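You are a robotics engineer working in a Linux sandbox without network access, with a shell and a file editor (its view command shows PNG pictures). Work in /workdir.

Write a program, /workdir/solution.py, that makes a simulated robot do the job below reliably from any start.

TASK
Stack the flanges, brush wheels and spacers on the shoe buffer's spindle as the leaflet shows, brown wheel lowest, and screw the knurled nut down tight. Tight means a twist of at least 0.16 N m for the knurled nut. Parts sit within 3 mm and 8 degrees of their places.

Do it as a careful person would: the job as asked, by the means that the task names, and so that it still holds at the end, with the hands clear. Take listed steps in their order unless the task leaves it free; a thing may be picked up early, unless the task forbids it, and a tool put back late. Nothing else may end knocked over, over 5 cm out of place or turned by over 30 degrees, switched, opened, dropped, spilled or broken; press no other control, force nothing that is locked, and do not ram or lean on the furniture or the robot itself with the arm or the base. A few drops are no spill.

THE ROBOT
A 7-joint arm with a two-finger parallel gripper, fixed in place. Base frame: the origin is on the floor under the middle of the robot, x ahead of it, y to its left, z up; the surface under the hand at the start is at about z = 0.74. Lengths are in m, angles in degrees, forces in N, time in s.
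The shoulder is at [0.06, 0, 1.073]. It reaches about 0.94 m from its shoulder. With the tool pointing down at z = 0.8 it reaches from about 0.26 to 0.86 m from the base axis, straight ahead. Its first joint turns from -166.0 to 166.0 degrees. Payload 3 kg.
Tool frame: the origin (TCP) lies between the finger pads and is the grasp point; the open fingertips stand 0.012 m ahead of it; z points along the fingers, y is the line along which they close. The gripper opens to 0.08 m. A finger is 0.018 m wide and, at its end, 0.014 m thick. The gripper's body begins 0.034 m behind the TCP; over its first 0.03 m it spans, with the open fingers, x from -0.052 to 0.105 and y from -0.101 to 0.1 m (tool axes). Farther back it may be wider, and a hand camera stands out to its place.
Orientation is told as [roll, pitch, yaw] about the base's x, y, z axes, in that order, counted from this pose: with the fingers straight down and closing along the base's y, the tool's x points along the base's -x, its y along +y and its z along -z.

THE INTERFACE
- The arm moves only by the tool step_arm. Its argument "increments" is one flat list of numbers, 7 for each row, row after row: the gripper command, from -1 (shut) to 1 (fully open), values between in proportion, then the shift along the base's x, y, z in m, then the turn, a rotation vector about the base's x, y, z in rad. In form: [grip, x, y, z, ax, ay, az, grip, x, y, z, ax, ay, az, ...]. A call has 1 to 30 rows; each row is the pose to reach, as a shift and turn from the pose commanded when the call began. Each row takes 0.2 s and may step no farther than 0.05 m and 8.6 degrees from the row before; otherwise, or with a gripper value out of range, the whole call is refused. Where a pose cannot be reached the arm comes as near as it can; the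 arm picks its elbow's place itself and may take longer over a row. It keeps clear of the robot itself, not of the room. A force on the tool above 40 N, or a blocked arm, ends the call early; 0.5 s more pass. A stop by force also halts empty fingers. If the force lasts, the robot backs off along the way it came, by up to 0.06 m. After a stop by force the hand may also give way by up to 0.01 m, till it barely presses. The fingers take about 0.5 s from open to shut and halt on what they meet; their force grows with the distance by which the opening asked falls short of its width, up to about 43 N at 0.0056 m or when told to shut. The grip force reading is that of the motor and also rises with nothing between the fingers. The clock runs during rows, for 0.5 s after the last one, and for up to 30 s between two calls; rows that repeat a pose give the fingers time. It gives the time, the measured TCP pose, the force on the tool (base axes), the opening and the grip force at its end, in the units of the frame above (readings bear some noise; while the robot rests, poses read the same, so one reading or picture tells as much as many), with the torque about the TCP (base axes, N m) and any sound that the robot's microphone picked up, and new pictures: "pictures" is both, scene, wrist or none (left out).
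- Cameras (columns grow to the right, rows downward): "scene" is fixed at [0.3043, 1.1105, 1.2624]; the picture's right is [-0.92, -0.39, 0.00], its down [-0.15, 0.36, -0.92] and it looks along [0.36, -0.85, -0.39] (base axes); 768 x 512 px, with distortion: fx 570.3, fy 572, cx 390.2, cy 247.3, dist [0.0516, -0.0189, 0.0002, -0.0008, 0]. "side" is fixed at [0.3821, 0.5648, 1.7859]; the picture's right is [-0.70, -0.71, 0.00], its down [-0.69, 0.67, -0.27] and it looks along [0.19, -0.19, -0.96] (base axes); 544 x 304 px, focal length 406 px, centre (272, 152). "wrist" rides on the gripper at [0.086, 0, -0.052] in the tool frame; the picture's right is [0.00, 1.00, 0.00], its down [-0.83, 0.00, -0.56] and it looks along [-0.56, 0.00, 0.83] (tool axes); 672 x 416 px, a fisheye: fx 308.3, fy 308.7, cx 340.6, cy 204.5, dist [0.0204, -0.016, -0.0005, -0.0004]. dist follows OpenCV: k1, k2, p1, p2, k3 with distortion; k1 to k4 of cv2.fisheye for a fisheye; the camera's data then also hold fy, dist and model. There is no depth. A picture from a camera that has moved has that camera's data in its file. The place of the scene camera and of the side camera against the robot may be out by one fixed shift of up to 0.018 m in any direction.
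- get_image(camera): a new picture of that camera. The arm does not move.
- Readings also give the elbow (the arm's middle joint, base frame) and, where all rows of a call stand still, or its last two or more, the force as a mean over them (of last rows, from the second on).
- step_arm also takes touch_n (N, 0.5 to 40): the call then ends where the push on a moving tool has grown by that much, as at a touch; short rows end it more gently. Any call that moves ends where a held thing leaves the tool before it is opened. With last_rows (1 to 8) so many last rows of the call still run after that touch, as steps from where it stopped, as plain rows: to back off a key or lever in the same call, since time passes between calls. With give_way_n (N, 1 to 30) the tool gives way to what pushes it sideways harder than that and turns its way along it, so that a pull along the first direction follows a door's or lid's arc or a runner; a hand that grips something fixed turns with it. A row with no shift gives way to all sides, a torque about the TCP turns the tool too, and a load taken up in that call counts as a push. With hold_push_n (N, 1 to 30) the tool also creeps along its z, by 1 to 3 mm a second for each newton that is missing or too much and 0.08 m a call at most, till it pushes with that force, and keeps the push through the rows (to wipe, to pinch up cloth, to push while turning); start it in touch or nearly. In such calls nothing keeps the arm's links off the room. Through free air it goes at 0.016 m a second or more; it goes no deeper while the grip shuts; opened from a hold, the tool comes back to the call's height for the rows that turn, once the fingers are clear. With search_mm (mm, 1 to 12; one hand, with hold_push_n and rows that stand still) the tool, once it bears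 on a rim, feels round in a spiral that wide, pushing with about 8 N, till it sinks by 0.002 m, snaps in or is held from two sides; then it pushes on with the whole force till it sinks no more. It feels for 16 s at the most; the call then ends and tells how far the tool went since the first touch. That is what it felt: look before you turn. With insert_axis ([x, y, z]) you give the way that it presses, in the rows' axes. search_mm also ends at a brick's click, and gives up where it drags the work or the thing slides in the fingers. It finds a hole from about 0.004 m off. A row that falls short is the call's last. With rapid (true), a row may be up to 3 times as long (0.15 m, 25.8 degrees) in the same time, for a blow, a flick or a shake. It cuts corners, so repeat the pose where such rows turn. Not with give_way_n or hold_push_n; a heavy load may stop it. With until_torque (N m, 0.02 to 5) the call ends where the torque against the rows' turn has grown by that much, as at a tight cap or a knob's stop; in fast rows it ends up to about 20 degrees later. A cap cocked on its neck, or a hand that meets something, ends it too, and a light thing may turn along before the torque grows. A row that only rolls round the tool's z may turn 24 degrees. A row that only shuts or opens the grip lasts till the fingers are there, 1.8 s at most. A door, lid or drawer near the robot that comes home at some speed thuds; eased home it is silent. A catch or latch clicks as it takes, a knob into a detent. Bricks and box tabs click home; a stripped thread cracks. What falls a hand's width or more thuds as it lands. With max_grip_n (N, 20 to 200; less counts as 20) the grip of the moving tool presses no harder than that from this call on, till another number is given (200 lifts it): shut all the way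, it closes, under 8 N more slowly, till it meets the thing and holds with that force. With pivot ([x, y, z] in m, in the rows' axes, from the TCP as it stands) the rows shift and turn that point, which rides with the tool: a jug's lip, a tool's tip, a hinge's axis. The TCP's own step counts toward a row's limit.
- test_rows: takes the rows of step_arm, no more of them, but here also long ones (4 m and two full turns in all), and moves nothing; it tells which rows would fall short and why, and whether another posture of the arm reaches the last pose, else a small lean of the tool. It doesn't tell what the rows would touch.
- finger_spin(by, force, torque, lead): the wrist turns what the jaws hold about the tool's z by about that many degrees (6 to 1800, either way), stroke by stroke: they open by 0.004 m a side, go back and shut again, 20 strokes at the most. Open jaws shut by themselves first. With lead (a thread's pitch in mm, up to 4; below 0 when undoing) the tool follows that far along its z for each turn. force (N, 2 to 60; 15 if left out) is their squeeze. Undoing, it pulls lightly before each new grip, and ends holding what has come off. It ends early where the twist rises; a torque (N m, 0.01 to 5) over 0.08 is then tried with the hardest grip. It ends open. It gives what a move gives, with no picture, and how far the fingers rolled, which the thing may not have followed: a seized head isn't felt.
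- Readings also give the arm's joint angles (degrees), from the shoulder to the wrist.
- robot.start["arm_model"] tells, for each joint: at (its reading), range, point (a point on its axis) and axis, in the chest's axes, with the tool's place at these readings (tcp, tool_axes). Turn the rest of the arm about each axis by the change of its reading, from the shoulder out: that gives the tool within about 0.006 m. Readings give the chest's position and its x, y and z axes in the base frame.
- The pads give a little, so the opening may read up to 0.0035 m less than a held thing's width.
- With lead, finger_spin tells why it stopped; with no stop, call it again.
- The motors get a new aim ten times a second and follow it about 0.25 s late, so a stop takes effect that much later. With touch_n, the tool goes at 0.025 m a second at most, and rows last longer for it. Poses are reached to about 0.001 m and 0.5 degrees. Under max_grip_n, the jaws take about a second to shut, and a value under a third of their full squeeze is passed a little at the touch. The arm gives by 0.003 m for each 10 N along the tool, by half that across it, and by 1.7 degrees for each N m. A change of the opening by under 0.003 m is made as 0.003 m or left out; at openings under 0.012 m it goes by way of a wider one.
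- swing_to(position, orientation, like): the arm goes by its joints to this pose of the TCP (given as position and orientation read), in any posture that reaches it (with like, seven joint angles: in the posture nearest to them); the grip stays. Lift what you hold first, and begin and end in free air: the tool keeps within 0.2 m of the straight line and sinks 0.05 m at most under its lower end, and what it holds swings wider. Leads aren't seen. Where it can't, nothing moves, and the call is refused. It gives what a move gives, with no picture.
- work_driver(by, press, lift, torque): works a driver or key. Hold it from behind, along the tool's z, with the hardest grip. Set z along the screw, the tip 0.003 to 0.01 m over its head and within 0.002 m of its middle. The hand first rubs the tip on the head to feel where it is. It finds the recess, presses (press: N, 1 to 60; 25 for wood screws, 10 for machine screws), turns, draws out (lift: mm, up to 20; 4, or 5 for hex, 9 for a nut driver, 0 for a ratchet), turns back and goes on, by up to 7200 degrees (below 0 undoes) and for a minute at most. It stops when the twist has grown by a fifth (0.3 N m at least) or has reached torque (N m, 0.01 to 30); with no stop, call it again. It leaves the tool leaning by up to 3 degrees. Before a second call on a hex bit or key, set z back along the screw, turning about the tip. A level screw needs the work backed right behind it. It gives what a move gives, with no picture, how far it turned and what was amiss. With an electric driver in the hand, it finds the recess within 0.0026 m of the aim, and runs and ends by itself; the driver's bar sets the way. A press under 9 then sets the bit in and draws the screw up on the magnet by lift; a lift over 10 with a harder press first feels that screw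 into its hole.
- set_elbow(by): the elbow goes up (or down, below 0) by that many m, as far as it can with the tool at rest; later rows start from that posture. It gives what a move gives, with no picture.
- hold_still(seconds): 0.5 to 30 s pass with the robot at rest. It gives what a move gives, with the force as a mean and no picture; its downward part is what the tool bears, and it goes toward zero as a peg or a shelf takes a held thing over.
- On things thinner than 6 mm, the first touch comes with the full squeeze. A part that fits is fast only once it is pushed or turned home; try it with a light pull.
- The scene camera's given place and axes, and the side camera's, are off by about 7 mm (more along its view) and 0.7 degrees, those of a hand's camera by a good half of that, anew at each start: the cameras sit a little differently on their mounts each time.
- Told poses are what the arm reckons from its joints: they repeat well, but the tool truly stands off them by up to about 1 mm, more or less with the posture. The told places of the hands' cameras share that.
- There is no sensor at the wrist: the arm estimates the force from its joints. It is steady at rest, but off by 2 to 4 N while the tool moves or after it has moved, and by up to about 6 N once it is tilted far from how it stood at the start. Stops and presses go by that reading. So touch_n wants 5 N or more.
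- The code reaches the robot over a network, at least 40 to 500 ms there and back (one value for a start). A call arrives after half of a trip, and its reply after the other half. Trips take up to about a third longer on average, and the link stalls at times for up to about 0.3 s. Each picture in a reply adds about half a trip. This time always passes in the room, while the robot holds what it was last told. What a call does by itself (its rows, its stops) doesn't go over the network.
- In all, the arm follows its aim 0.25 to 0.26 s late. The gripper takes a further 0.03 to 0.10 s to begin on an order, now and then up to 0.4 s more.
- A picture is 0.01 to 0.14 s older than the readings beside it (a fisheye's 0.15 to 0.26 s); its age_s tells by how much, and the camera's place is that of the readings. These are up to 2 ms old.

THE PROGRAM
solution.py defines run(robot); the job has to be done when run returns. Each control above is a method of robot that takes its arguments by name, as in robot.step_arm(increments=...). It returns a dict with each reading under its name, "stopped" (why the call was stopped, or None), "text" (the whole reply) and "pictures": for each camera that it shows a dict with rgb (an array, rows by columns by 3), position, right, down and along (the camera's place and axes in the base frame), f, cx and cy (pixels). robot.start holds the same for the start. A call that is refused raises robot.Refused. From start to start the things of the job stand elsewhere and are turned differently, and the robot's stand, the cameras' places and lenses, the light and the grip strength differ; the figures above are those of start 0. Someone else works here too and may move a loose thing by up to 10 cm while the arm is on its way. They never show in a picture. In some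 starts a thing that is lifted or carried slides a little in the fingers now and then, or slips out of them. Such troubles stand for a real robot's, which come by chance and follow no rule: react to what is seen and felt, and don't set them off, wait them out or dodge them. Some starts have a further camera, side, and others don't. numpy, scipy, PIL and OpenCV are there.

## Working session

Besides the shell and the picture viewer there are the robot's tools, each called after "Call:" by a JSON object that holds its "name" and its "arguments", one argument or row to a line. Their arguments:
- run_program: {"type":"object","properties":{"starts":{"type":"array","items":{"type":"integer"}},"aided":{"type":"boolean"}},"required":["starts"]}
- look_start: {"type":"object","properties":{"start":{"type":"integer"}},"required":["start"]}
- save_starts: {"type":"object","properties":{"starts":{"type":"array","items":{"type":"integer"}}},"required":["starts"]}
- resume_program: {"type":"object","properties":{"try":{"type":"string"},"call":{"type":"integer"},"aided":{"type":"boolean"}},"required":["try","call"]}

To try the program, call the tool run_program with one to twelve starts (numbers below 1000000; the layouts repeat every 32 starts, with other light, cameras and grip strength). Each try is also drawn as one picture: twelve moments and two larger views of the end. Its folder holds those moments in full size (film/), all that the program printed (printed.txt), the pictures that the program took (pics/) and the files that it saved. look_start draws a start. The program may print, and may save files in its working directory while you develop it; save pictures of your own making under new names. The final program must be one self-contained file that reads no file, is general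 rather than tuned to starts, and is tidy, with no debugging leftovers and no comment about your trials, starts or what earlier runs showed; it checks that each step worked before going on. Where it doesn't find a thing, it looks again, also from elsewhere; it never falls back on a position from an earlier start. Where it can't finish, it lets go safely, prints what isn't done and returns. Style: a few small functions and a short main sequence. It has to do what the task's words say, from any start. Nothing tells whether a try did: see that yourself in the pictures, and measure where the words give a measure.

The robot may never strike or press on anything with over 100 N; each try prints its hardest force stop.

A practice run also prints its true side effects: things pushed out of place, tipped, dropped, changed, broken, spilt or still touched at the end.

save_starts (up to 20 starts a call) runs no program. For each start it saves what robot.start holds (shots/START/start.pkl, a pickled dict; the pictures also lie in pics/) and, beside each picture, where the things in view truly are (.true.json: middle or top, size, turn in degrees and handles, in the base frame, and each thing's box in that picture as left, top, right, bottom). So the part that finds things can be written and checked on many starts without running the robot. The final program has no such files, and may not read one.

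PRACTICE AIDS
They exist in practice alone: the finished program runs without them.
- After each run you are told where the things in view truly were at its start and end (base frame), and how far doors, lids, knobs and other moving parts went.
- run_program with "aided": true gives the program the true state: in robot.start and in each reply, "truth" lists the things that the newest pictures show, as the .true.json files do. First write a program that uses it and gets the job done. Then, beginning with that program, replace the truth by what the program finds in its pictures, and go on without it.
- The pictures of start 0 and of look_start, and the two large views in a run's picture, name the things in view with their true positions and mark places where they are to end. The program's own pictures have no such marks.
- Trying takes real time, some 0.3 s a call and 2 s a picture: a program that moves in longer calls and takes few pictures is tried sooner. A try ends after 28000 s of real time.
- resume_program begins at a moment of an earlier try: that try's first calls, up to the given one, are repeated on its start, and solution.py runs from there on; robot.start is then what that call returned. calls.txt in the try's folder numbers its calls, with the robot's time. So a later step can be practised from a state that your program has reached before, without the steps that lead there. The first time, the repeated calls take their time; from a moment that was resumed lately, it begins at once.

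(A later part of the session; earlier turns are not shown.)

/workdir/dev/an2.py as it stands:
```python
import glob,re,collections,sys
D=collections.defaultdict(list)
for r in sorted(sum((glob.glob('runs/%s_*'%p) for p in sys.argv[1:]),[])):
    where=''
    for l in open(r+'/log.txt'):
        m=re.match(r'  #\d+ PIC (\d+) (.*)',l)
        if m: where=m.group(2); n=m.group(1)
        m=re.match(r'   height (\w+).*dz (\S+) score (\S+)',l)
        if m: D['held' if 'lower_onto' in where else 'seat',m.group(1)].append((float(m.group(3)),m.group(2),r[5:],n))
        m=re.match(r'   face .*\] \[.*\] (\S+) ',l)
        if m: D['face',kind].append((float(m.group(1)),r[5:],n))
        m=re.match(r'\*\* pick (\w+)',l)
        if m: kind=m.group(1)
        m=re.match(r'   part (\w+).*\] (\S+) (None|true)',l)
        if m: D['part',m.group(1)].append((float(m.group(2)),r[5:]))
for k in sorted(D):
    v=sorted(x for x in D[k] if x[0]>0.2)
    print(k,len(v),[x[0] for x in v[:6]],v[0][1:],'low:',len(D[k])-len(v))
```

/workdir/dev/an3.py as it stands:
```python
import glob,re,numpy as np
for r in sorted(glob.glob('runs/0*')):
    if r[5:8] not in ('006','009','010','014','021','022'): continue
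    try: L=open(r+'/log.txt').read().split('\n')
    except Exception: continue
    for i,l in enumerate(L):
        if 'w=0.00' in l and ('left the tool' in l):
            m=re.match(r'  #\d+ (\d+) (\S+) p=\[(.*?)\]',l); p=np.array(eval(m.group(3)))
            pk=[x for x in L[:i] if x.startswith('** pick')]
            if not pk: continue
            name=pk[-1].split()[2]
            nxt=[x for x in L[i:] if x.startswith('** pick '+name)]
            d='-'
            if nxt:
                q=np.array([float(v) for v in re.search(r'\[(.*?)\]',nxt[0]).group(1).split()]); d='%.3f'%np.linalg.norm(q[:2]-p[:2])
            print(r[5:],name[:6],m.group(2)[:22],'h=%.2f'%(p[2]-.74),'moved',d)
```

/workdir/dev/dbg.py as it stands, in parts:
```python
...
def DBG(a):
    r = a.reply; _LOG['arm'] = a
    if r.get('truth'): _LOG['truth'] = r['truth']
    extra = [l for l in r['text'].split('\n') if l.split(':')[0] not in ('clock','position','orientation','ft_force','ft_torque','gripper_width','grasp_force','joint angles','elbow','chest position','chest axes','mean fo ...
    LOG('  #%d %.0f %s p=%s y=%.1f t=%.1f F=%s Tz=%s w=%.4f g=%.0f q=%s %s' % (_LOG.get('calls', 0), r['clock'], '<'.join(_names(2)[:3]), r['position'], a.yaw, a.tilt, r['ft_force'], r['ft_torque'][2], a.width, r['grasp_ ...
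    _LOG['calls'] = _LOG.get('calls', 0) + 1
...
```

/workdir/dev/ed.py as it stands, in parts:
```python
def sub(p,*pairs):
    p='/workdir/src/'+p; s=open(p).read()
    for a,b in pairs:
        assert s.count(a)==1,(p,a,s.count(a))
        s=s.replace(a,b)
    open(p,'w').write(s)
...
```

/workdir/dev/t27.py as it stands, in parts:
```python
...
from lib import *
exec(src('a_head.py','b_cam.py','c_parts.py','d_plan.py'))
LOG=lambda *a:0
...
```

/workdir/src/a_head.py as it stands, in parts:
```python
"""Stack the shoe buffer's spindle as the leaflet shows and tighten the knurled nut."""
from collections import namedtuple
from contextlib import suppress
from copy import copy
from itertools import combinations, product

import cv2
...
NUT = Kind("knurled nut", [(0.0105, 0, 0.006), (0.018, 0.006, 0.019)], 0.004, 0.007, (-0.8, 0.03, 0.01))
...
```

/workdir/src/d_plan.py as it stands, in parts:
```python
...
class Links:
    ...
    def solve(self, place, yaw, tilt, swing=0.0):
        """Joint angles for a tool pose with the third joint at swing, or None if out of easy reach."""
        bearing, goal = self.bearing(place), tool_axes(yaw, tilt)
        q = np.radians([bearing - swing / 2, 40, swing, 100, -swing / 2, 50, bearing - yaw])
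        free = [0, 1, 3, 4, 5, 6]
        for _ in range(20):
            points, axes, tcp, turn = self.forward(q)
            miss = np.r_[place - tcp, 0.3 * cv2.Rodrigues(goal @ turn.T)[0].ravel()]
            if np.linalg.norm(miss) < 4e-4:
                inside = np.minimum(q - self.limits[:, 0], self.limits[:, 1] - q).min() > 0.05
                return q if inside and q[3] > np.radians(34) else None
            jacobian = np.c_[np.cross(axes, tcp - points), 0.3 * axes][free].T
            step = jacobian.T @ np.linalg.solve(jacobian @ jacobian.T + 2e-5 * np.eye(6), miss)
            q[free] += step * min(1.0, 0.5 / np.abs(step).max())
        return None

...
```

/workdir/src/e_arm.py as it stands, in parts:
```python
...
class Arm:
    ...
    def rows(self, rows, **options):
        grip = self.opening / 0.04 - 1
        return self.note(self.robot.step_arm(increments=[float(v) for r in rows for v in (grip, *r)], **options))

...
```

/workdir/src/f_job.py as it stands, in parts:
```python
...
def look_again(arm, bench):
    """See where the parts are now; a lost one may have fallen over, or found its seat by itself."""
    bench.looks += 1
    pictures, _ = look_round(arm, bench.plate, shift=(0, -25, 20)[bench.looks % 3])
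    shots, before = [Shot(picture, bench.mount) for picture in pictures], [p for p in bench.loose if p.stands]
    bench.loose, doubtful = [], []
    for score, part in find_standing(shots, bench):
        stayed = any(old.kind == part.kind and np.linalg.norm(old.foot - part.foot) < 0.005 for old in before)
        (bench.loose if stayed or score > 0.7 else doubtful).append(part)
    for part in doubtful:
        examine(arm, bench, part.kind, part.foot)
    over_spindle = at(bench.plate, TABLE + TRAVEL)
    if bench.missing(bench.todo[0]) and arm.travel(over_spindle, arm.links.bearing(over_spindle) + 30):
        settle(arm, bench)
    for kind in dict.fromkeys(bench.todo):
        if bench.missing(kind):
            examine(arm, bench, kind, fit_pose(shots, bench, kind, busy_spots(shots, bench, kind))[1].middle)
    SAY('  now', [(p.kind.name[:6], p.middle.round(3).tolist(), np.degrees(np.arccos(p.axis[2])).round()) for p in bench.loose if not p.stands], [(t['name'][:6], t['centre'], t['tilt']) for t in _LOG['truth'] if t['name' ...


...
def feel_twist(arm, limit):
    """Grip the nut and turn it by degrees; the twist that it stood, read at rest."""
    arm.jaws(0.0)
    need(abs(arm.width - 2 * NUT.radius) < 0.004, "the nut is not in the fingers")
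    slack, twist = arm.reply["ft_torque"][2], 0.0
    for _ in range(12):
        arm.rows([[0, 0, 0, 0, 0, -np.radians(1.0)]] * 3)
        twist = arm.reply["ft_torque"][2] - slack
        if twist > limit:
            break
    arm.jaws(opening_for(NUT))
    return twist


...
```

Call:
{"name": "run_program", "arguments": {
  "starts": [58,60,63,64,65,66,67,68]
}}

```text
start 58: the program ran to its end; ended at 689 s after 239 calls; force stops 0; side effects: none; picture: runs/024_start58/film.png
truly, at the start (base frame, m): brass flange middle [0.772, 0.249, 0.744], turned 87.0 degrees; brown brush wheel middle [0.521, 0.183, 0.758], turned 117.0 degrees; spacer middle [0.651, 0.156, 0.745], turned 7.0 degrees; black brush wheel middle [0.579, 0.516, 0.758], turned -73.0 degrees; spacer middle [0.664, 0.435, 0.745], turned -54.0 degrees; cream wool wheel middle [0.49, 0.364, 0.758], turned -60.0 degrees; brass flange middle [0.771, 0.158, 0.744], turned -10.0 degrees; knurled nut middle [0.666, 0.583, 0.749], turned -145.0 degrees
truly, at the end (base frame, m): brass flange middle [0.64, 0.32, 0.77], turned 97.0 degrees; brown brush wheel middle [0.64, 0.321, 0.792], turned 151.0 degrees; spacer middle [0.64, 0.32, 0.861], turned 18.0 degrees; black brush wheel middle [0.64, 0.321, 0.838], turned -90.0 degrees; spacer middle [0.64, 0.32, 0.815], turned -53.0 degrees; cream wool wheel middle [0.64, 0.32, 0.884], turned -89.0 degrees; brass flange middle [0.64, 0.32, 0.906], turned 7.0 degrees; knurled nut middle [0.64, 0.32, 0.92], turned -161.0 degrees; leaflet middle [0.978, 0.3, 0.873], turned -92.0 degrees
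The nut stands a twist of 0.47 N m
All is stacked and tight

start 60: the program ran to its end; ended at 1201 s after 403 calls; force stops 0; side effects: none; picture: runs/024_start60/film.png
truly, at the start (base frame, m): brass flange middle [0.331, 0.701, 0.744], turned -33.0 degrees; brown brush wheel middle [0.429, 0.42, 0.758], turned 24.0 degrees; spacer middle [0.618, 0.231, 0.745], turned -108.0 degrees; black brush wheel middle [0.243, 0.855, 0.758], turned 109.0 degrees; spacer middle [0.595, 0.575, 0.745], turned 105.0 degrees; cream wool wheel middle [0.728, 0.429, 0.758], turned -27.0 degrees; brass flange middle [0.434, 0.273, 0.744], turned -40.0 degrees; knurled nut middle [0.501, 0.456, 0.749], turned 69.0 degrees
truly, at the end (base frame, m): brass flange middle [0.439, 0.537, 0.77], turned -47.0 degrees; brown brush wheel middle [0.438, 0.538, 0.792], turned 14.0 degrees; spacer middle [0.439, 0.537, 0.861], turned -68.0 degrees; black brush wheel middle [0.438, 0.538, 0.838], turned 74.0 degrees; spacer middle [0.438, 0.538, 0.815], turned 152.0 degrees; cream wool wheel middle [0.438, 0.537, 0.884], turned 15.0 degrees; brass flange middle [0.438, 0.537, 0.906], turned -25.0 degrees; knurled nut middle [0.438, 0.537, 0.92], turned 123.0 degrees; leaflet middle [0.6, 0.797, 0.873], turned -52.0 degrees
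Looking again: the knurled nut slipped out of the fingers
  now [('knurle', [0.449, 0.452, 0.747], np.float64(179.0))] [] missing []
  now [('knurle', [0.435, 0.273, 0.747], np.float64(179.0))] [] missing []
  now [] [] missing []
The nut stands a twist of 0.51 N m
All is stacked and tight

start 63: the program ran to its end; ended at 977 s after 346 calls; force stops 0; side effects: none; picture: runs/024_start63/film.png
truly, at the start (base frame, m): brass flange middle [0.349, 0.419, 0.744], turned -80.0 degrees; brown brush wheel middle [0.784, 0.323, 0.758], turned -172.0 degrees; spacer middle [0.448, 0.406, 0.745], turned 46.0 degrees; black brush wheel middle [0.473, 0.514, 0.758], turned 140.0 degrees; spacer middle [0.547, 0.276, 0.745], turned 119.0 degrees; cream wool wheel middle [0.687, 0.478, 0.758], turned -37.0 degrees; brass flange middle [0.818, 0.216, 0.744], turned 132.0 degrees; knurled nut middle [0.617, 0.636, 0.749], turned 120.0 degrees
truly, at the end (base frame, m): brass flange middle [0.615, 0.36, 0.906], turned -101.0 degrees; brown brush wheel middle [0.615, 0.36, 0.792], turned -166.0 degrees; spacer middle [0.615, 0.36, 0.861], turned 32.0 degrees; black brush wheel middle [0.616, 0.361, 0.838], turned 135.0 degrees; spacer middle [0.616, 0.36, 0.815], turned 123.0 degrees; cream wool wheel middle [0.615, 0.361, 0.884], turned -46.0 degrees; brass flange middle [0.616, 0.361, 0.77], turned 150.0 degrees; knurled nut middle [0.615, 0.361, 0.92], turned 88.0 degrees; leaflet middle [0.925, 0.505, 0.873], turned -48.0 degrees
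Looking again: the brown brush wheel slipped out of the fingers
  now [] [] missing []
Looking again: the brass flange slipped out of the fingers
  now [] [] missing []
Looking again: the knurled nut slipped out of the fingers
  now [] [] missing []
The nut stands a twist of 0.39 N m
All is stacked and tight

start 64: the program ran to its end; ended at 655 s after 237 calls; force stops 0; side effects: none; picture: runs/024_start64/film.png
truly, at the start (base frame, m): brass flange middle [0.683, 0.356, 0.744], turned -142.0 degrees; brown brush wheel middle [0.496, 0.242, 0.758], turned -110.0 degrees; spacer middle [0.54, 0.486, 0.745], turned 33.0 degrees; black brush wheel middle [0.655, 0.612, 0.758], turned -154.0 degrees; spacer middle [0.72, 0.269, 0.745], turned 180.0 degrees; cream wool wheel middle [0.659, 0.2, 0.758], turned -70.0 degrees; brass flange middle [0.588, 0.106, 0.744], turned 89.0 degrees; knurled nut middle [0.468, 0.571, 0.749], turned -178.0 degrees
truly, at the end (base frame, m): brass flange middle [0.59, 0.37, 0.77], turned -137.0 degrees; brown brush wheel middle [0.59, 0.37, 0.792], turned -90.0 degrees; spacer middle [0.59, 0.37, 0.815], turned 22.0 degrees; black brush wheel middle [0.59, 0.37, 0.838], turned -150.0 degrees; spacer middle [0.59, 0.37, 0.861], turned -163.0 degrees; cream wool wheel middle [0.59, 0.37, 0.884], turned -31.0 degrees; brass flange middle [0.59, 0.37, 0.906], turned 112.0 degrees; knurled nut middle [0.59, 0.37, 0.92], turned 162.0 degrees; leaflet middle [0.947, 0.442, 0.873], turned -95.0 degrees
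The nut stands a twist of 0.42 N m
All is stacked and tight

start 65: the program ran to its end; ended at 819 s after 267 calls; force stops 0; side effects: none; picture: runs/024_start65/film.png
truly, at the start (base frame, m): brass flange middle [0.376, 0.715, 0.744], turned -58.0 degrees; brown brush wheel middle [0.452, 0.336, 0.758], turned 150.0 degrees; spacer middle [0.623, 0.489, 0.745], turned -113.0 degrees; black brush wheel middle [0.351, 0.839, 0.758], turned -79.0 degrees; spacer middle [0.346, 0.563, 0.745], turned -156.0 degrees; cream wool wheel middle [0.772, 0.446, 0.758], turned -149.0 degrees; brass flange middle [0.672, 0.314, 0.744], turned 154.0 degrees; knurled nut middle [0.33, 0.457, 0.749], turned 166.0 degrees
truly, at the end (base frame, m): brass flange middle [0.474, 0.502, 0.77], turned -70.0 degrees; brown brush wheel middle [0.474, 0.502, 0.792], turned 135.0 degrees; spacer middle [0.474, 0.502, 0.861], turned -103.0 degrees; black brush wheel middle [0.474, 0.502, 0.838], turned -165.0 degrees; spacer middle [0.473, 0.502, 0.815], turned -157.0 degrees; cream wool wheel middle [0.474, 0.502, 0.884], turned -106.0 degrees; brass flange middle [0.474, 0.502, 0.906], turned 176.0 degrees; knurled nut middle [0.474, 0.502, 0.92], turned 157.0 degrees; leaflet middle [0.682, 0.779, 0.873], turned -54.0 degrees
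Looking again: the brass flange slipped out of the fingers
  now [] [] missing []
The nut stands a twist of 0.79 N m
All is stacked and tight

start 66: the program ran to its end; ended at 677 s after 237 calls; force stops 0; side effects: none; picture: runs/024_start66/film.png
truly, at the start (base frame, m): brass flange middle [0.548, 0.438, 0.744], turned 117.0 degrees; brown brush wheel middle [0.477, 0.247, 0.758], turned -165.0 degrees; spacer middle [0.386, 0.173, 0.745], turned -75.0 degrees; black brush wheel middle [0.474, 0.554, 0.758], turned -103.0 degrees; spacer middle [0.679, 0.319, 0.745], turned 129.0 degrees; cream wool wheel middle [0.661, 0.131, 0.758], turned 14.0 degrees; brass flange middle [0.762, 0.123, 0.744], turned 44.0 degrees; knurled nut middle [0.723, 0.23, 0.749], turned 142.0 degrees
truly, at the end (base frame, m): brass flange middle [0.59, 0.27, 0.77], turned 103.0 degrees; brown brush wheel middle [0.59, 0.27, 0.792], turned -152.0 degrees; spacer middle [0.59, 0.27, 0.861], turned -94.0 degrees; black brush wheel middle [0.59, 0.27, 0.838], turned -149.0 degrees; spacer middle [0.59, 0.27, 0.815], turned 128.0 degrees; cream wool wheel middle [0.59, 0.27, 0.884], turned 31.0 degrees; brass flange middle [0.59, 0.27, 0.906], turned 59.0 degrees; knurled nut middle [0.59, 0.27, 0.92], turned 149.0 degrees; leaflet middle [0.927, 0.257, 0.873], turned -90.0 degrees
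The nut stands a twist of 0.43 N m
All is stacked and tight

start 67: the program ran to its end; ended at 794 s after 288 calls; force stops 0; side effects: none; picture: runs/024_start67/film.png
truly, at the start (base frame, m): brass flange middle [0.661, 0.253, 0.744], turned -60.0 degrees; brown brush wheel middle [0.567, 0.23, 0.758], turned -36.0 degrees; spacer middle [0.749, 0.086, 0.745], turned -2.0 degrees; black brush wheel middle [0.419, 0.363, 0.758], turned -28.0 degrees; spacer middle [0.54, 0.585, 0.745], turned 68.0 degrees; cream wool wheel middle [0.383, 0.127, 0.758], turned -2.0 degrees; brass flange middle [0.75, 0.208, 0.744], turned 50.0 degrees; knurled nut middle [0.692, 0.322, 0.749], turned 109.0 degrees
truly, at the end (base frame, m): brass flange middle [0.59, 0.37, 0.77], turned -48.0 degrees; brown brush wheel middle [0.59, 0.37, 0.792], turned -30.0 degrees; spacer middle [0.59, 0.37, 0.861], turned 26.0 degrees; black brush wheel middle [0.59, 0.37, 0.838], turned -35.0 degrees; spacer middle [0.589, 0.37, 0.815], turned 55.0 degrees; cream wool wheel middle [0.59, 0.37, 0.884], turned 31.0 degrees; brass flange middle [0.59, 0.37, 0.906], turned 66.0 degrees; knurled nut middle [0.59, 0.37, 0.92], turned 119.0 degrees; leaflet middle [0.935, 0.285, 0.873], turned -89.0 degrees
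Looking again: the spacer is not where it was
  now [] [] missing []
The nut stands a twist of 0.47 N m
All is stacked and tight

start 68: the program ran to its end; ended at 701 s after 236 calls; force stops 0; side effects: none; picture: runs/024_start68/film.png
truly, at the start (base frame, m): brass flange middle [0.373, 0.301, 0.744], turned 42.0 degrees; brown brush wheel middle [0.592, 0.117, 0.758], turned 118.0 degrees; spacer middle [0.696, -0.024, 0.745], turned 13.0 degrees; black brush wheel middle [0.518, 0.396, 0.758], turned -111.0 degrees; spacer middle [0.612, 0.423, 0.745], turned -74.0 degrees; cream wool wheel middle [0.476, 0.033, 0.758], turned -82.0 degrees; brass flange middle [0.725, 0.232, 0.744], turned 64.0 degrees; knurled nut middle [0.598, 0.483, 0.749], turned 75.0 degrees
truly, at the end (base frame, m): brass flange middle [0.59, 0.27, 0.906], turned 26.0 degrees; brown brush wheel middle [0.59, 0.27, 0.792], turned 150.0 degrees; spacer middle [0.59, 0.27, 0.861], turned 42.0 degrees; black brush wheel middle [0.59, 0.27, 0.838], turned -152.0 degrees; spacer middle [0.59, 0.269, 0.815], turned -84.0 degrees; cream wool wheel middle [0.59, 0.27, 0.884], turned -30.0 degrees; brass flange middle [0.59, 0.27, 0.77], turned 75.0 degrees; knurled nut middle [0.59, 0.27, 0.92], turned 59.0 degrees; leaflet middle [0.936, 0.225, 0.873], turned -92.0 degrees
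The nut stands a twist of 0.37 N m
All is stacked and tight
```

```bash
cd /workdir && sed -i "s/'021','022')/'021','022','024')/" dev/an3.py && python3 dev/an3.py | grep ^024; grep -hE '^\*\* (REFUSED|TOUCH|ASKEW|SLID|shove|aside)' runs/024_*/log.txt | cut -c1-100; grep -ho 'heard: [a-z, ]*' runs/02[1-4]_*/log.txt | sort | uniq -c; grep -E 'feel_twist|^  #[0-9]+ [0-9]+ tighten' runs/024_start65/log.txt | tail -6 | sed -E 's/^ *#//; s/<settle[a-z_<]*//; s/, /,/g; s/q=\[[^]]*\]//' | cut -c1-200; grep -h 'go<travel' runs/024_*/log.txt | grep -E 'stopped|short' | cut -c1-260; sed -i 's/\\] \\\[\.\*\\\] (/\\] \\[.*?\\] (/' dev/an2.py; sed -i "s|m=re.match(r'   face .*|m=re.match(r'   face \\\\[.*?\\\\] \\\\[.*?\\\\] (\\\\S+) ',l)|; s|m=re.match(r'   part .*|m=re.match(r'   part (\\\\w+).*?\\\\] (\\\\S+) ',l)|" dev/an2.py; python3 dev/an2.py 024 | cut -c1-110
```

```text
024_start60 knurle go<to_height<rise h=0.15 moved 0.052
024_start63 brown go<to_height<rise h=0.15 moved 0.016
024_start63 brass go<travel<lower_onto h=0.28 moved 0.016
024_start63 knurle go<to_height<rise h=0.14 moved 0.000
024_start65 brass go<to_height<rise h=0.09 moved 0.004
** aside knurled nut [0.435 0.274 0.74 ] [ 66. -48.   0.]
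** aside knurled nut [0.435 0.274 0.74 ] [ 66. -48.   0.]
     33 heard: thud
      5 heard: thud 
      1 heard: thud, thud 
      1 heard: thud, thud, thud, thud
256 782 tighten p=[0.4738,0.5025,0.9306] y=20.6 t=-0.3 F=[0.5,-0.8,-2.9] Tz=-0.03 w=0.0544 g=0  fingers rolled: 150.0 | strokes: 2
258 805 tighten p=[0.4733,0.5021,0.9307] y=94.1 t=0.1 F=[1.2,0.9,0.8] Tz=-0.13 w=0.0545 g=0  fingers rolled: 63.0 | strokes: 3 | stopped: the twist at the wrist rose to the torque asked for
259 807 jaws<feel_twist<tighten p=[0.4733,0.5021,0.9307] y=94.1 t=0.1 F=[0.9,0.8,0.8] Tz=-0.1 w=0.0342 g=45  
260 808 feel_twist<tighten p=[0.4733,0.5021,0.9307] y=94.0 t=0.1 F=[1.3,0.9,0.8] Tz=0.09 w=0.0342 g=45  
261 810 feel_twist<tighten p=[0.4733,0.5021,0.9307] y=94.0 t=0.1 F=[1.7,0.5,0.7] Tz=0.69 w=0.0342 g=45  
262 812 jaws<feel_twist<tighten p=[0.4733,0.5021,0.9306] y=92.3 t=0.1 F=[1.0,0.8,0.8] Tz=-0.12 w=0.0502 g=0  
  #193 441 go<travel<lower_onto p=[0.4005, 0.4061, 1.0192] y=81.0 t=-0.0 F=[1.1, 3.1, 1.0] Tz=0.2 w=0.0000 g=25 q=[49, 0, 1, 126, 0, 54, -31] heard: thud | stopped in row 5: the held thing left the tool; the commanded pose is now the measured one
('face', 'black') 24 [0.6, 0.61, 0.66, 0.66, 0.67, 0.68] ('024_start67', '44') low: 0
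('face', 'brass') 54 [0.73, 0.73, 0.76, 0.78, 0.79, 0.79] ('024_start60', '13') low: 0
('face', 'brown') 27 [0.44, 0.46, 0.52, 0.52, 0.53, 0.55] ('024_start60', '19') low: 0
('face', 'cream') 24 [0.36, 0.37, 0.53, 0.53, 0.53, 0.54] ('024_start60', '38') low: 0
('face', 'knurled') 30 [0.37, 0.37, 0.4, 0.42, 0.47, 0.48] ('024_start60', '48') low: 0
('face', 'spacer') 49 [0.46, 0.46, 0.51, 0.52, 0.53, 0.54] ('024_start64', '33') low: 1
('held', 'black') 8 [0.6, 0.68, 0.71, 0.73, 0.75, 0.76] ('1', '024_start67', '45') low: 0
('held', 'brass') 16 [0.59, 0.62, 0.66, 0.66, 0.67, 0.68] ('-0', '024_start60', '15') low: 0
('held', 'brown') 8 [0.42, 0.48, 0.5, 0.54, 0.54, 0.61] ('-0', '024_start60', '20') low: 0
('held', 'cream') 8 [0.41, 0.48, 0.5, 0.53, 0.57, 0.57] ('-0', '024_start60', '40') low: 0
('held', 'knurled') 8 [0.39, 0.47, 0.48, 0.51, 0.52, 0.52] ('-0', '024_start60', '94') low: 0
('held', 'spacer') 16 [0.33, 0.36, 0.37, 0.39, 0.4, 0.41] ('-0', '024_start64', '25') low: 0
('part', 'black') 10 [0.81, 0.82, 0.84, 0.86, 0.87, 0.88] ('024_start65',) low: 0
('part', 'brass') 20 [0.79, 0.81, 0.82, 0.83, 0.84, 0.84] ('024_start67',) low: 0
('part', 'brown') 9 [0.76, 0.79, 0.79, 0.8, 0.8, 0.82] ('024_start67',) low: 0
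('part', 'cream') 10 [0.47, 0.73, 0.73, 0.75, 0.75, 0.76] ('024_start65',) low: 0
('part', 'knurled') 14 [0.57, 0.57, 0.59, 0.62, 0.63, 0.63] ('024_start63',) low: 0
('part', 'spacer') 20 [0.38, 0.44, 0.58, 0.66, 0.66, 0.68] ('024_start67',) low: 0
('seat', 'black') 8 [0.61, 0.62, 0.62, 0.62, 0.63, 0.63] ('2', '024_start63', '41') low: 0
('seat', 'brass') 16 [0.66, 0.67, 0.68, 0.69, 0.7, 0.7] ('1', '024_start64', '16') low: 0
('seat', 'brown') 8 [0.49, 0.51, 0.53, 0.54, 0.54, 0.55] ('0', '024_start60', '21') low: 0
('seat', 'cream') 8 [0.52, 0.57, 0.57, 0.58, 0.59, 0.61] ('-1', '024_start60', '41') low: 0
('seat', 'knurled') 16 [0.51, 0.53, 0.56, 0.57, 0.58, 0.59] ('1', '024_start60', '96') low: 2
('seat', 'spacer') 16 [0.53, 0.55, 0.55, 0.56, 0.58, 0.58] ('0', '024_start60', '36') low: 0
```

```bash
cd /workdir && python3 - <<'E'
import sys; sys.path.insert(0,'dev')
from ed import *
sub('f_job.py',
('(bench.loose if stayed or score > 0.7 else doubtful)','(bench.loose if stayed or score > 0.7 and part.kind != NUT else doubtful)'),
('''    for _ in range(12):
        arm.rows([[0, 0, 0, 0, 0, -np.radians(1.0)]] * 3)''','''    for _ in range(20):
        arm.rows([[0, 0, 0, 0, 0, -np.radians(0.5)]] * 3)'''),
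('"""Grip the nut and turn it by degrees; the twist that it stood, read at rest."""','"""Grip the nut and turn it a little at a time; the twist that it stood, read at rest."""'))
sub('a_head.py',('"""Stack the shoe buffer\'s spindle as the leaflet shows and tighten the knurled nut."""\n',
'''"""Stack the shoe buffer's spindle as the leaflet shows and tighten the knurled nut.

The hand camera is calibrated on the spindle's foot plate and finds the parts by their round edges.
Each part is checked on the table, in the fingers and on its seat; if a check fails, the arm looks again.
"""
'''))
E
cat > build.sh <<'E'
#!/bin/bash
cd /workdir
if [ "$1" = final ]; then cat src/a_head.py src/b_cam.py src/c_parts.py src/d_plan.py src/e_arm.py src/f_job.py | grep -v '#DBG' | python3 -c "import sys,re; sys.stdout.write(re.sub(r'\n{4,}', '\n\n\n', sys.stdin.read()))" > solution.py
else cat src/a_head.py dev/dbg.py src/b_cam.py src/c_parts.py src/d_plan.py src/e_arm.py src/f_job.py $1 > solution.py; fi
python3 -m py_compile solution.py && wc -l solution.py
E
./build.sh final; awk 'length>120{print FNR": "length}' solution.py; grep -nE 'LOG|SAY|DBG|TRUE|open\(|pickle|truth' solution.py; md5sum solution.py; sed -n '/^# -* looking/,$p' solution.py | sed -n '45,330p'
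```

```text
1049 solution.py
48139a4e039b9a13835c8e0741141afa  solution.py

def examine(arm, bench, kind, spot):
    """Look at a spot from all sides, from as low as there is room; note the part if it lies there."""
    shots = []
    for turn in range(-110, 191, 60):
        place, grasp = arm.links.within_reach(at(spot, TABLE + TRAVEL)), Grasp(arm.links.bearing(spot) + turn)
        heights = [height for height in (0.1, 0.15, 0.22)
                   if clearance(arm.links, bench, at(place, TABLE + height), grasp, 0.08) > ROOMY]
        if heights and arm.travel(place, grasp.yaw):
            arm.to_height(heights[0], touch_n=10)
            shots.append(Shot(arm.picture(), bench.mount))
    spots = grid(spot, 0.014, 0.0015).reshape(-1, 3)
    score, part = fit_pose(shots, bench, kind, spots) if len(shots) > 1 else (0, None)
    if score > 1.1 * PLAIN:
        bench.loose.append(part)
    else:
        bench.vain.append(spot)


def look_again(arm, bench):
    """See where the parts are now; a lost one may have fallen over, or found its seat by itself."""
    bench.looks += 1
    pictures, _ = look_round(arm, bench.plate, shift=(0, -25, 20)[bench.looks % 3])
    shots, before = [Shot(picture, bench.mount) for picture in pictures], [p for p in bench.loose if p.stands]
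    bench.loose, doubtful = [], []
    for score, part in find_standing(shots, bench):
        stayed = any(old.kind == part.kind and np.linalg.norm(old.foot - part.foot) < 0.005 for old in before)
        (bench.loose if stayed or score > 0.7 and part.kind != NUT else doubtful).append(part)
    for part in doubtful:
        examine(arm, bench, part.kind, part.foot)
    over_spindle = at(bench.plate, TABLE + TRAVEL)
    if bench.missing(bench.todo[0]) and arm.travel(over_spindle, arm.links.bearing(over_spindle) + 30):
        settle(arm, bench)
    for kind in dict.fromkeys(bench.todo):
        if bench.missing(kind):
            examine(arm, bench, kind, fit_pose(shots, bench, kind, busy_spots(shots, bench, kind))[1].middle)


def see_face(arm, bench, kind, foot):
    """Look closely at a part expected to stand there: the part and its bore's heading."""
    shot = Shot(arm.picture(), bench.mount)
    top, score = fit_face(shot, kind, foot + UP * kind.height, 0.008)
    need(score > 0.75 * PLAIN, f"the {kind.name} is not where it was")
    return Part(kind, top - UP * kind.height), bore_heading(shot, top)


def see_height(arm, bench, kind, foot, lowest, highest, least):
    """How far over its expected place a part is, within a range; None if it is not seen there."""
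    shot = Shot(arm.picture(), bench.mount)
    shifts = np.arange(lowest, highest, 0.001)
    scores = [fit_face(shot, kind, foot + UP * (kind.height + shift), 0.0005)[1] for shift in shifts]
    return shifts[np.argmax(scores)] if max(scores) > least else None


def over_seat(arm, bench):
    """How far over its seat the next part sits on the spindle; None if it is not seen there."""
    arm.to_height(TIP + 0.035)
    if abs(arm.tilt) > LOW_VIEW:
        arm.go(at(bench.plate, arm.place[2]), arm.yaw, 0)
    return see_height(arm, bench, bench.todo[0], at(bench.plate, TABLE + bench.seat), -0.012, 0.018, 1.5 * PLAIN)


# ---------------------------------------------------------------- handling

def pick(arm, bench, part, grasp):
    kind, corner, watch = part.kind, 0.0, part.stands and grasp.tilt < LOW_VIEW
    arm.jaws(opening_for(kind))
    need(arm.travel(at(grasp_place(part, grasp), TABLE + TRAVEL), *grasp), f"the arm did not get over the {kind.name}")
    for lift in (0.07, 0.055, 0.0):
        place = grasp_place(part, grasp) + UP * lift
        arm.go(place, grasp.yaw, grasp.tilt, touch_n=10)
        need(np.linalg.norm(arm.place - place) < 0.004, "the hand met something")
        if lift == 0.07 and part.stands:
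            part, corner = see_face(arm, bench, kind, part.foot)
    if watch:
        moved = see_face(arm, bench, kind, part.foot)[0].foot - part.foot
        need(np.linalg.norm(moved) < 0.004, f"the {kind.name} has moved")
    arm.jaws(0.0)
    need(abs(arm.width - 2 * kind.radius) < 0.004, f"the {kind.name} is not in the fingers")
    if watch:
        part, corner = see_face(arm, bench, kind, part.foot)
    arm.hold = Hold(part, grasp, (part.foot - arm.place) @ arm.axes * [1, 0, 1], corner - arm.yaw)


def shove(arm, part, plan):
    """Move a part that cannot be gripped into the open with one fingertip."""
    need(plan, f"there is no room to get at the {part.kind.name}")
    place, grasp, way = plan
    arm.jaws(0.08)
    need(arm.travel(at(place, TABLE + TRAVEL), *grasp), f"the arm did not get over the {part.kind.name}")
    need(arm.go(place + UP * 0.04, grasp.yaw, grasp.tilt, touch_n=10), "the hand met something")
    behind = arm.go(place, grasp.yaw, grasp.tilt, stride=0.0015, touch_n=6)
    arm.go(arm.place + way, grasp.yaw, grasp.tilt, stride=0.002, **({"touch_n": 15} if behind else {"hold_push_n": 8}))
    arm.rise()


def set_aside(arm, bench):
    """Stand the held part where it is easy to take, or else where it came from."""
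    for part, grasp in (plan_rest(arm.links, bench, arm.hold), arm.hold[:2]):
        place = grasp_place(part, grasp)
        if arm.travel(at(place, TABLE + TRAVEL), *grasp):
            break
    if arm.to_height(place[2] - TABLE + 0.03, touch_n=10):
        arm.to_height(place[2] - TABLE - 0.01, stride=0.002, touch_n=7)


def lower_onto(arm, bench, height, **options):
    """Carry the held part over the spindle and feel it down till its foot is at a height; False if it is askew."""
    hold, yaw, tilt = arm.hold, plan_yaw(arm.links, bench, arm.hold), arm.hold.grasp.tilt
    if yaw is None or tilt > LOW_VIEW:
        return False

    def place(h):
        return at(bench.plate, TABLE + h) - tool_axes(yaw, tilt) @ arm.hold.offset

    if not (arm.travel(at(place(0), TABLE + TRAVEL), yaw, tilt) and arm.go(place(TIP + 0.022), yaw, tilt)):
        return False
    slide = see_height(arm, bench, hold.part.kind, arm.foot(), -0.014, 0.003, PLAIN)
    if slide is None:
        return False
    arm.hold = hold._replace(offset=hold.offset + UP * slide @ arm.axes)
    arm.go(place(TIP + 0.006), yaw, tilt, touch_n=10)
    arm.go(at(place(0), max(place(height)[2], TABLE + TIP - PALM + 0.005)), yaw, tilt, **options)
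    return True


def thread_on(arm, bench):
    """Take the held part as far down the spindle as the palm allows; whether it is on the shaft."""
    return (lower_onto(arm, bench, bench.seat + 0.001, stride=0.003, touch_n=10)
            and arm.foot()[2] < TABLE + HEX_TOP + 0.006)


def start_nut(arm, bench):
    """Feel the held nut onto the stud; whether it sits on the thread."""
    if not lower_onto(arm, bench, TIP - 0.012, stride=0.001, touch_n=6):
        return False
    if arm.foot()[2] > TABLE + TIP - 0.005:
        arm.rows([[0] * 6] * 10, hold_push_n=8, search_mm=4, insert_axis=[0, 0, -1])
    return arm.foot()[2] < TABLE + TIP - 0.004


def feel_twist(arm, limit):
    """Grip the nut and turn it a little at a time; the twist that it stood, read at rest."""
    arm.jaws(0.0)
    need(abs(arm.width - 2 * NUT.radius) < 0.004, "the nut is not in the fingers")
    slack, twist = arm.reply["ft_torque"][2], 0.0
    for _ in range(20):
        arm.rows([[0, 0, 0, 0, 0, -np.radians(0.5)]] * 3)
        twist = arm.reply["ft_torque"][2] - slack
        if twist > limit:
            break
    arm.jaws(opening_for(NUT))
    return twist


def tighten(arm, bench):
    """Spin the nut down, stroke by stroke, till it stands twice the twist asked for."""
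    place = at(bench.plate, TABLE + bench.seat + NUT.tips + FINGERTIP + 0.002)
    yaw = arm.links.bearing(place) + 45 + STROKE / 2
    arm.jaws(opening_for(NUT))
    for stroke in range(30):
        if stroke == 0 or abs(arm.reply["joint angles"][2]) > 30:
            need(arm.travel(at(place, TABLE + TRAVEL), yaw), "the arm did not get over the nut")
        need(arm.go(place, yaw, 0, touch_n=10), "the hand met something")
        free = arm.note(arm.robot.finger_spin(by=STROKE, lead=PITCH, torque=2 * TIGHT))
        need(np.linalg.norm(arm.place - place) < 0.005, "the hand was pushed off the nut")
        twist = 0.0 if free else feel_twist(arm, 2 * TIGHT)
        if twist > 2 * TIGHT:
            print(f"The nut stands a twist of {twist:.2f} N m")
            return
    raise Trouble("the nut does not get tight")


def settle(arm, bench):
    """If the next part is on the spindle, see it home and tick it off."""
    gap = over_seat(arm, bench)
    if gap is not None and bench.todo[0] == NUT:
        tighten(arm, bench)
        gap = over_seat(arm, bench)
    if gap is None or abs(gap) > 0.0045:
        return False
    bench.seat, bench.looks = bench.seat + bench.todo.pop(0).height, 0
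    return True


# ---------------------------------------------------------------- the job

def next_part(arm, bench):
    """One that has fallen over or that the growing stack would shut in, else the leaflet's next."""
    parts = sorted(bench.loose, key=lambda part: np.linalg.norm(part.foot[:2] - bench.plate[:2]))
    for part in parts if bench.looks < PATIENCE / 2 else []:
        if not part.stands or plan_grasp(arm.links, bench.when_full([]), part)[1] < 0.8 * ROOMY:
            return part
    parts = [part for part in parts if part.kind == bench.todo[0]]
    need(parts, f"the {bench.todo[0].name} is not to be seen")
    return parts[0]


def work_once(arm, bench):
    """Take a part to its seat, or to where it is easier to grip; whether all is as last seen."""
    part = next_part(arm, bench)
    grasp, _ = plan_grasp(arm.links, bench, part)
    if grasp is None:
        shove(arm, part, plan_shove(arm.links, bench, part))
        return False
    bench.loose, bench.vain = [other for other in bench.loose if other is not part], []
    pick(arm, bench, part, grasp)
    put_on = start_nut if part.kind == NUT else thread_on
    if not (part.kind == bench.todo[0] and part.stands and put_on(arm, bench)):
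        return False
    arm.jaws(0.08)
    need(settle(arm, bench), f"the {part.kind.name} is not on its seat")
    return True


def let_go(arm, bench):
    """Put down what the hand holds and take the hand clear."""
    if arm.hold:
        with suppress(Trouble):
            set_aside(arm, bench)
    if arm.opening < 0.08:
        arm.jaws(max(arm.opening, min(0.08, arm.width + 0.014)))
    arm.rise()
    arm.jaws(0.08)


def run(robot):
    arm = Arm(robot)
    bench, sure = survey(arm), True
    if bench is None:
        print("Nothing is done: the spindle was not found")
        return
    while bench.todo and bench.looks < PATIENCE:
        try:
            if sure:
                sure = work_once(arm, bench)
            else:
                look_again(arm, bench)
                sure = True
        except (Trouble, robot.Refused) as trouble:
            print("Looking again:", trouble)
            sure = False
        let_go(arm, bench)
    print("Not done: " + ", ".join(kind.name for kind in bench.todo) if bench.todo else "All is stacked and tight")
```

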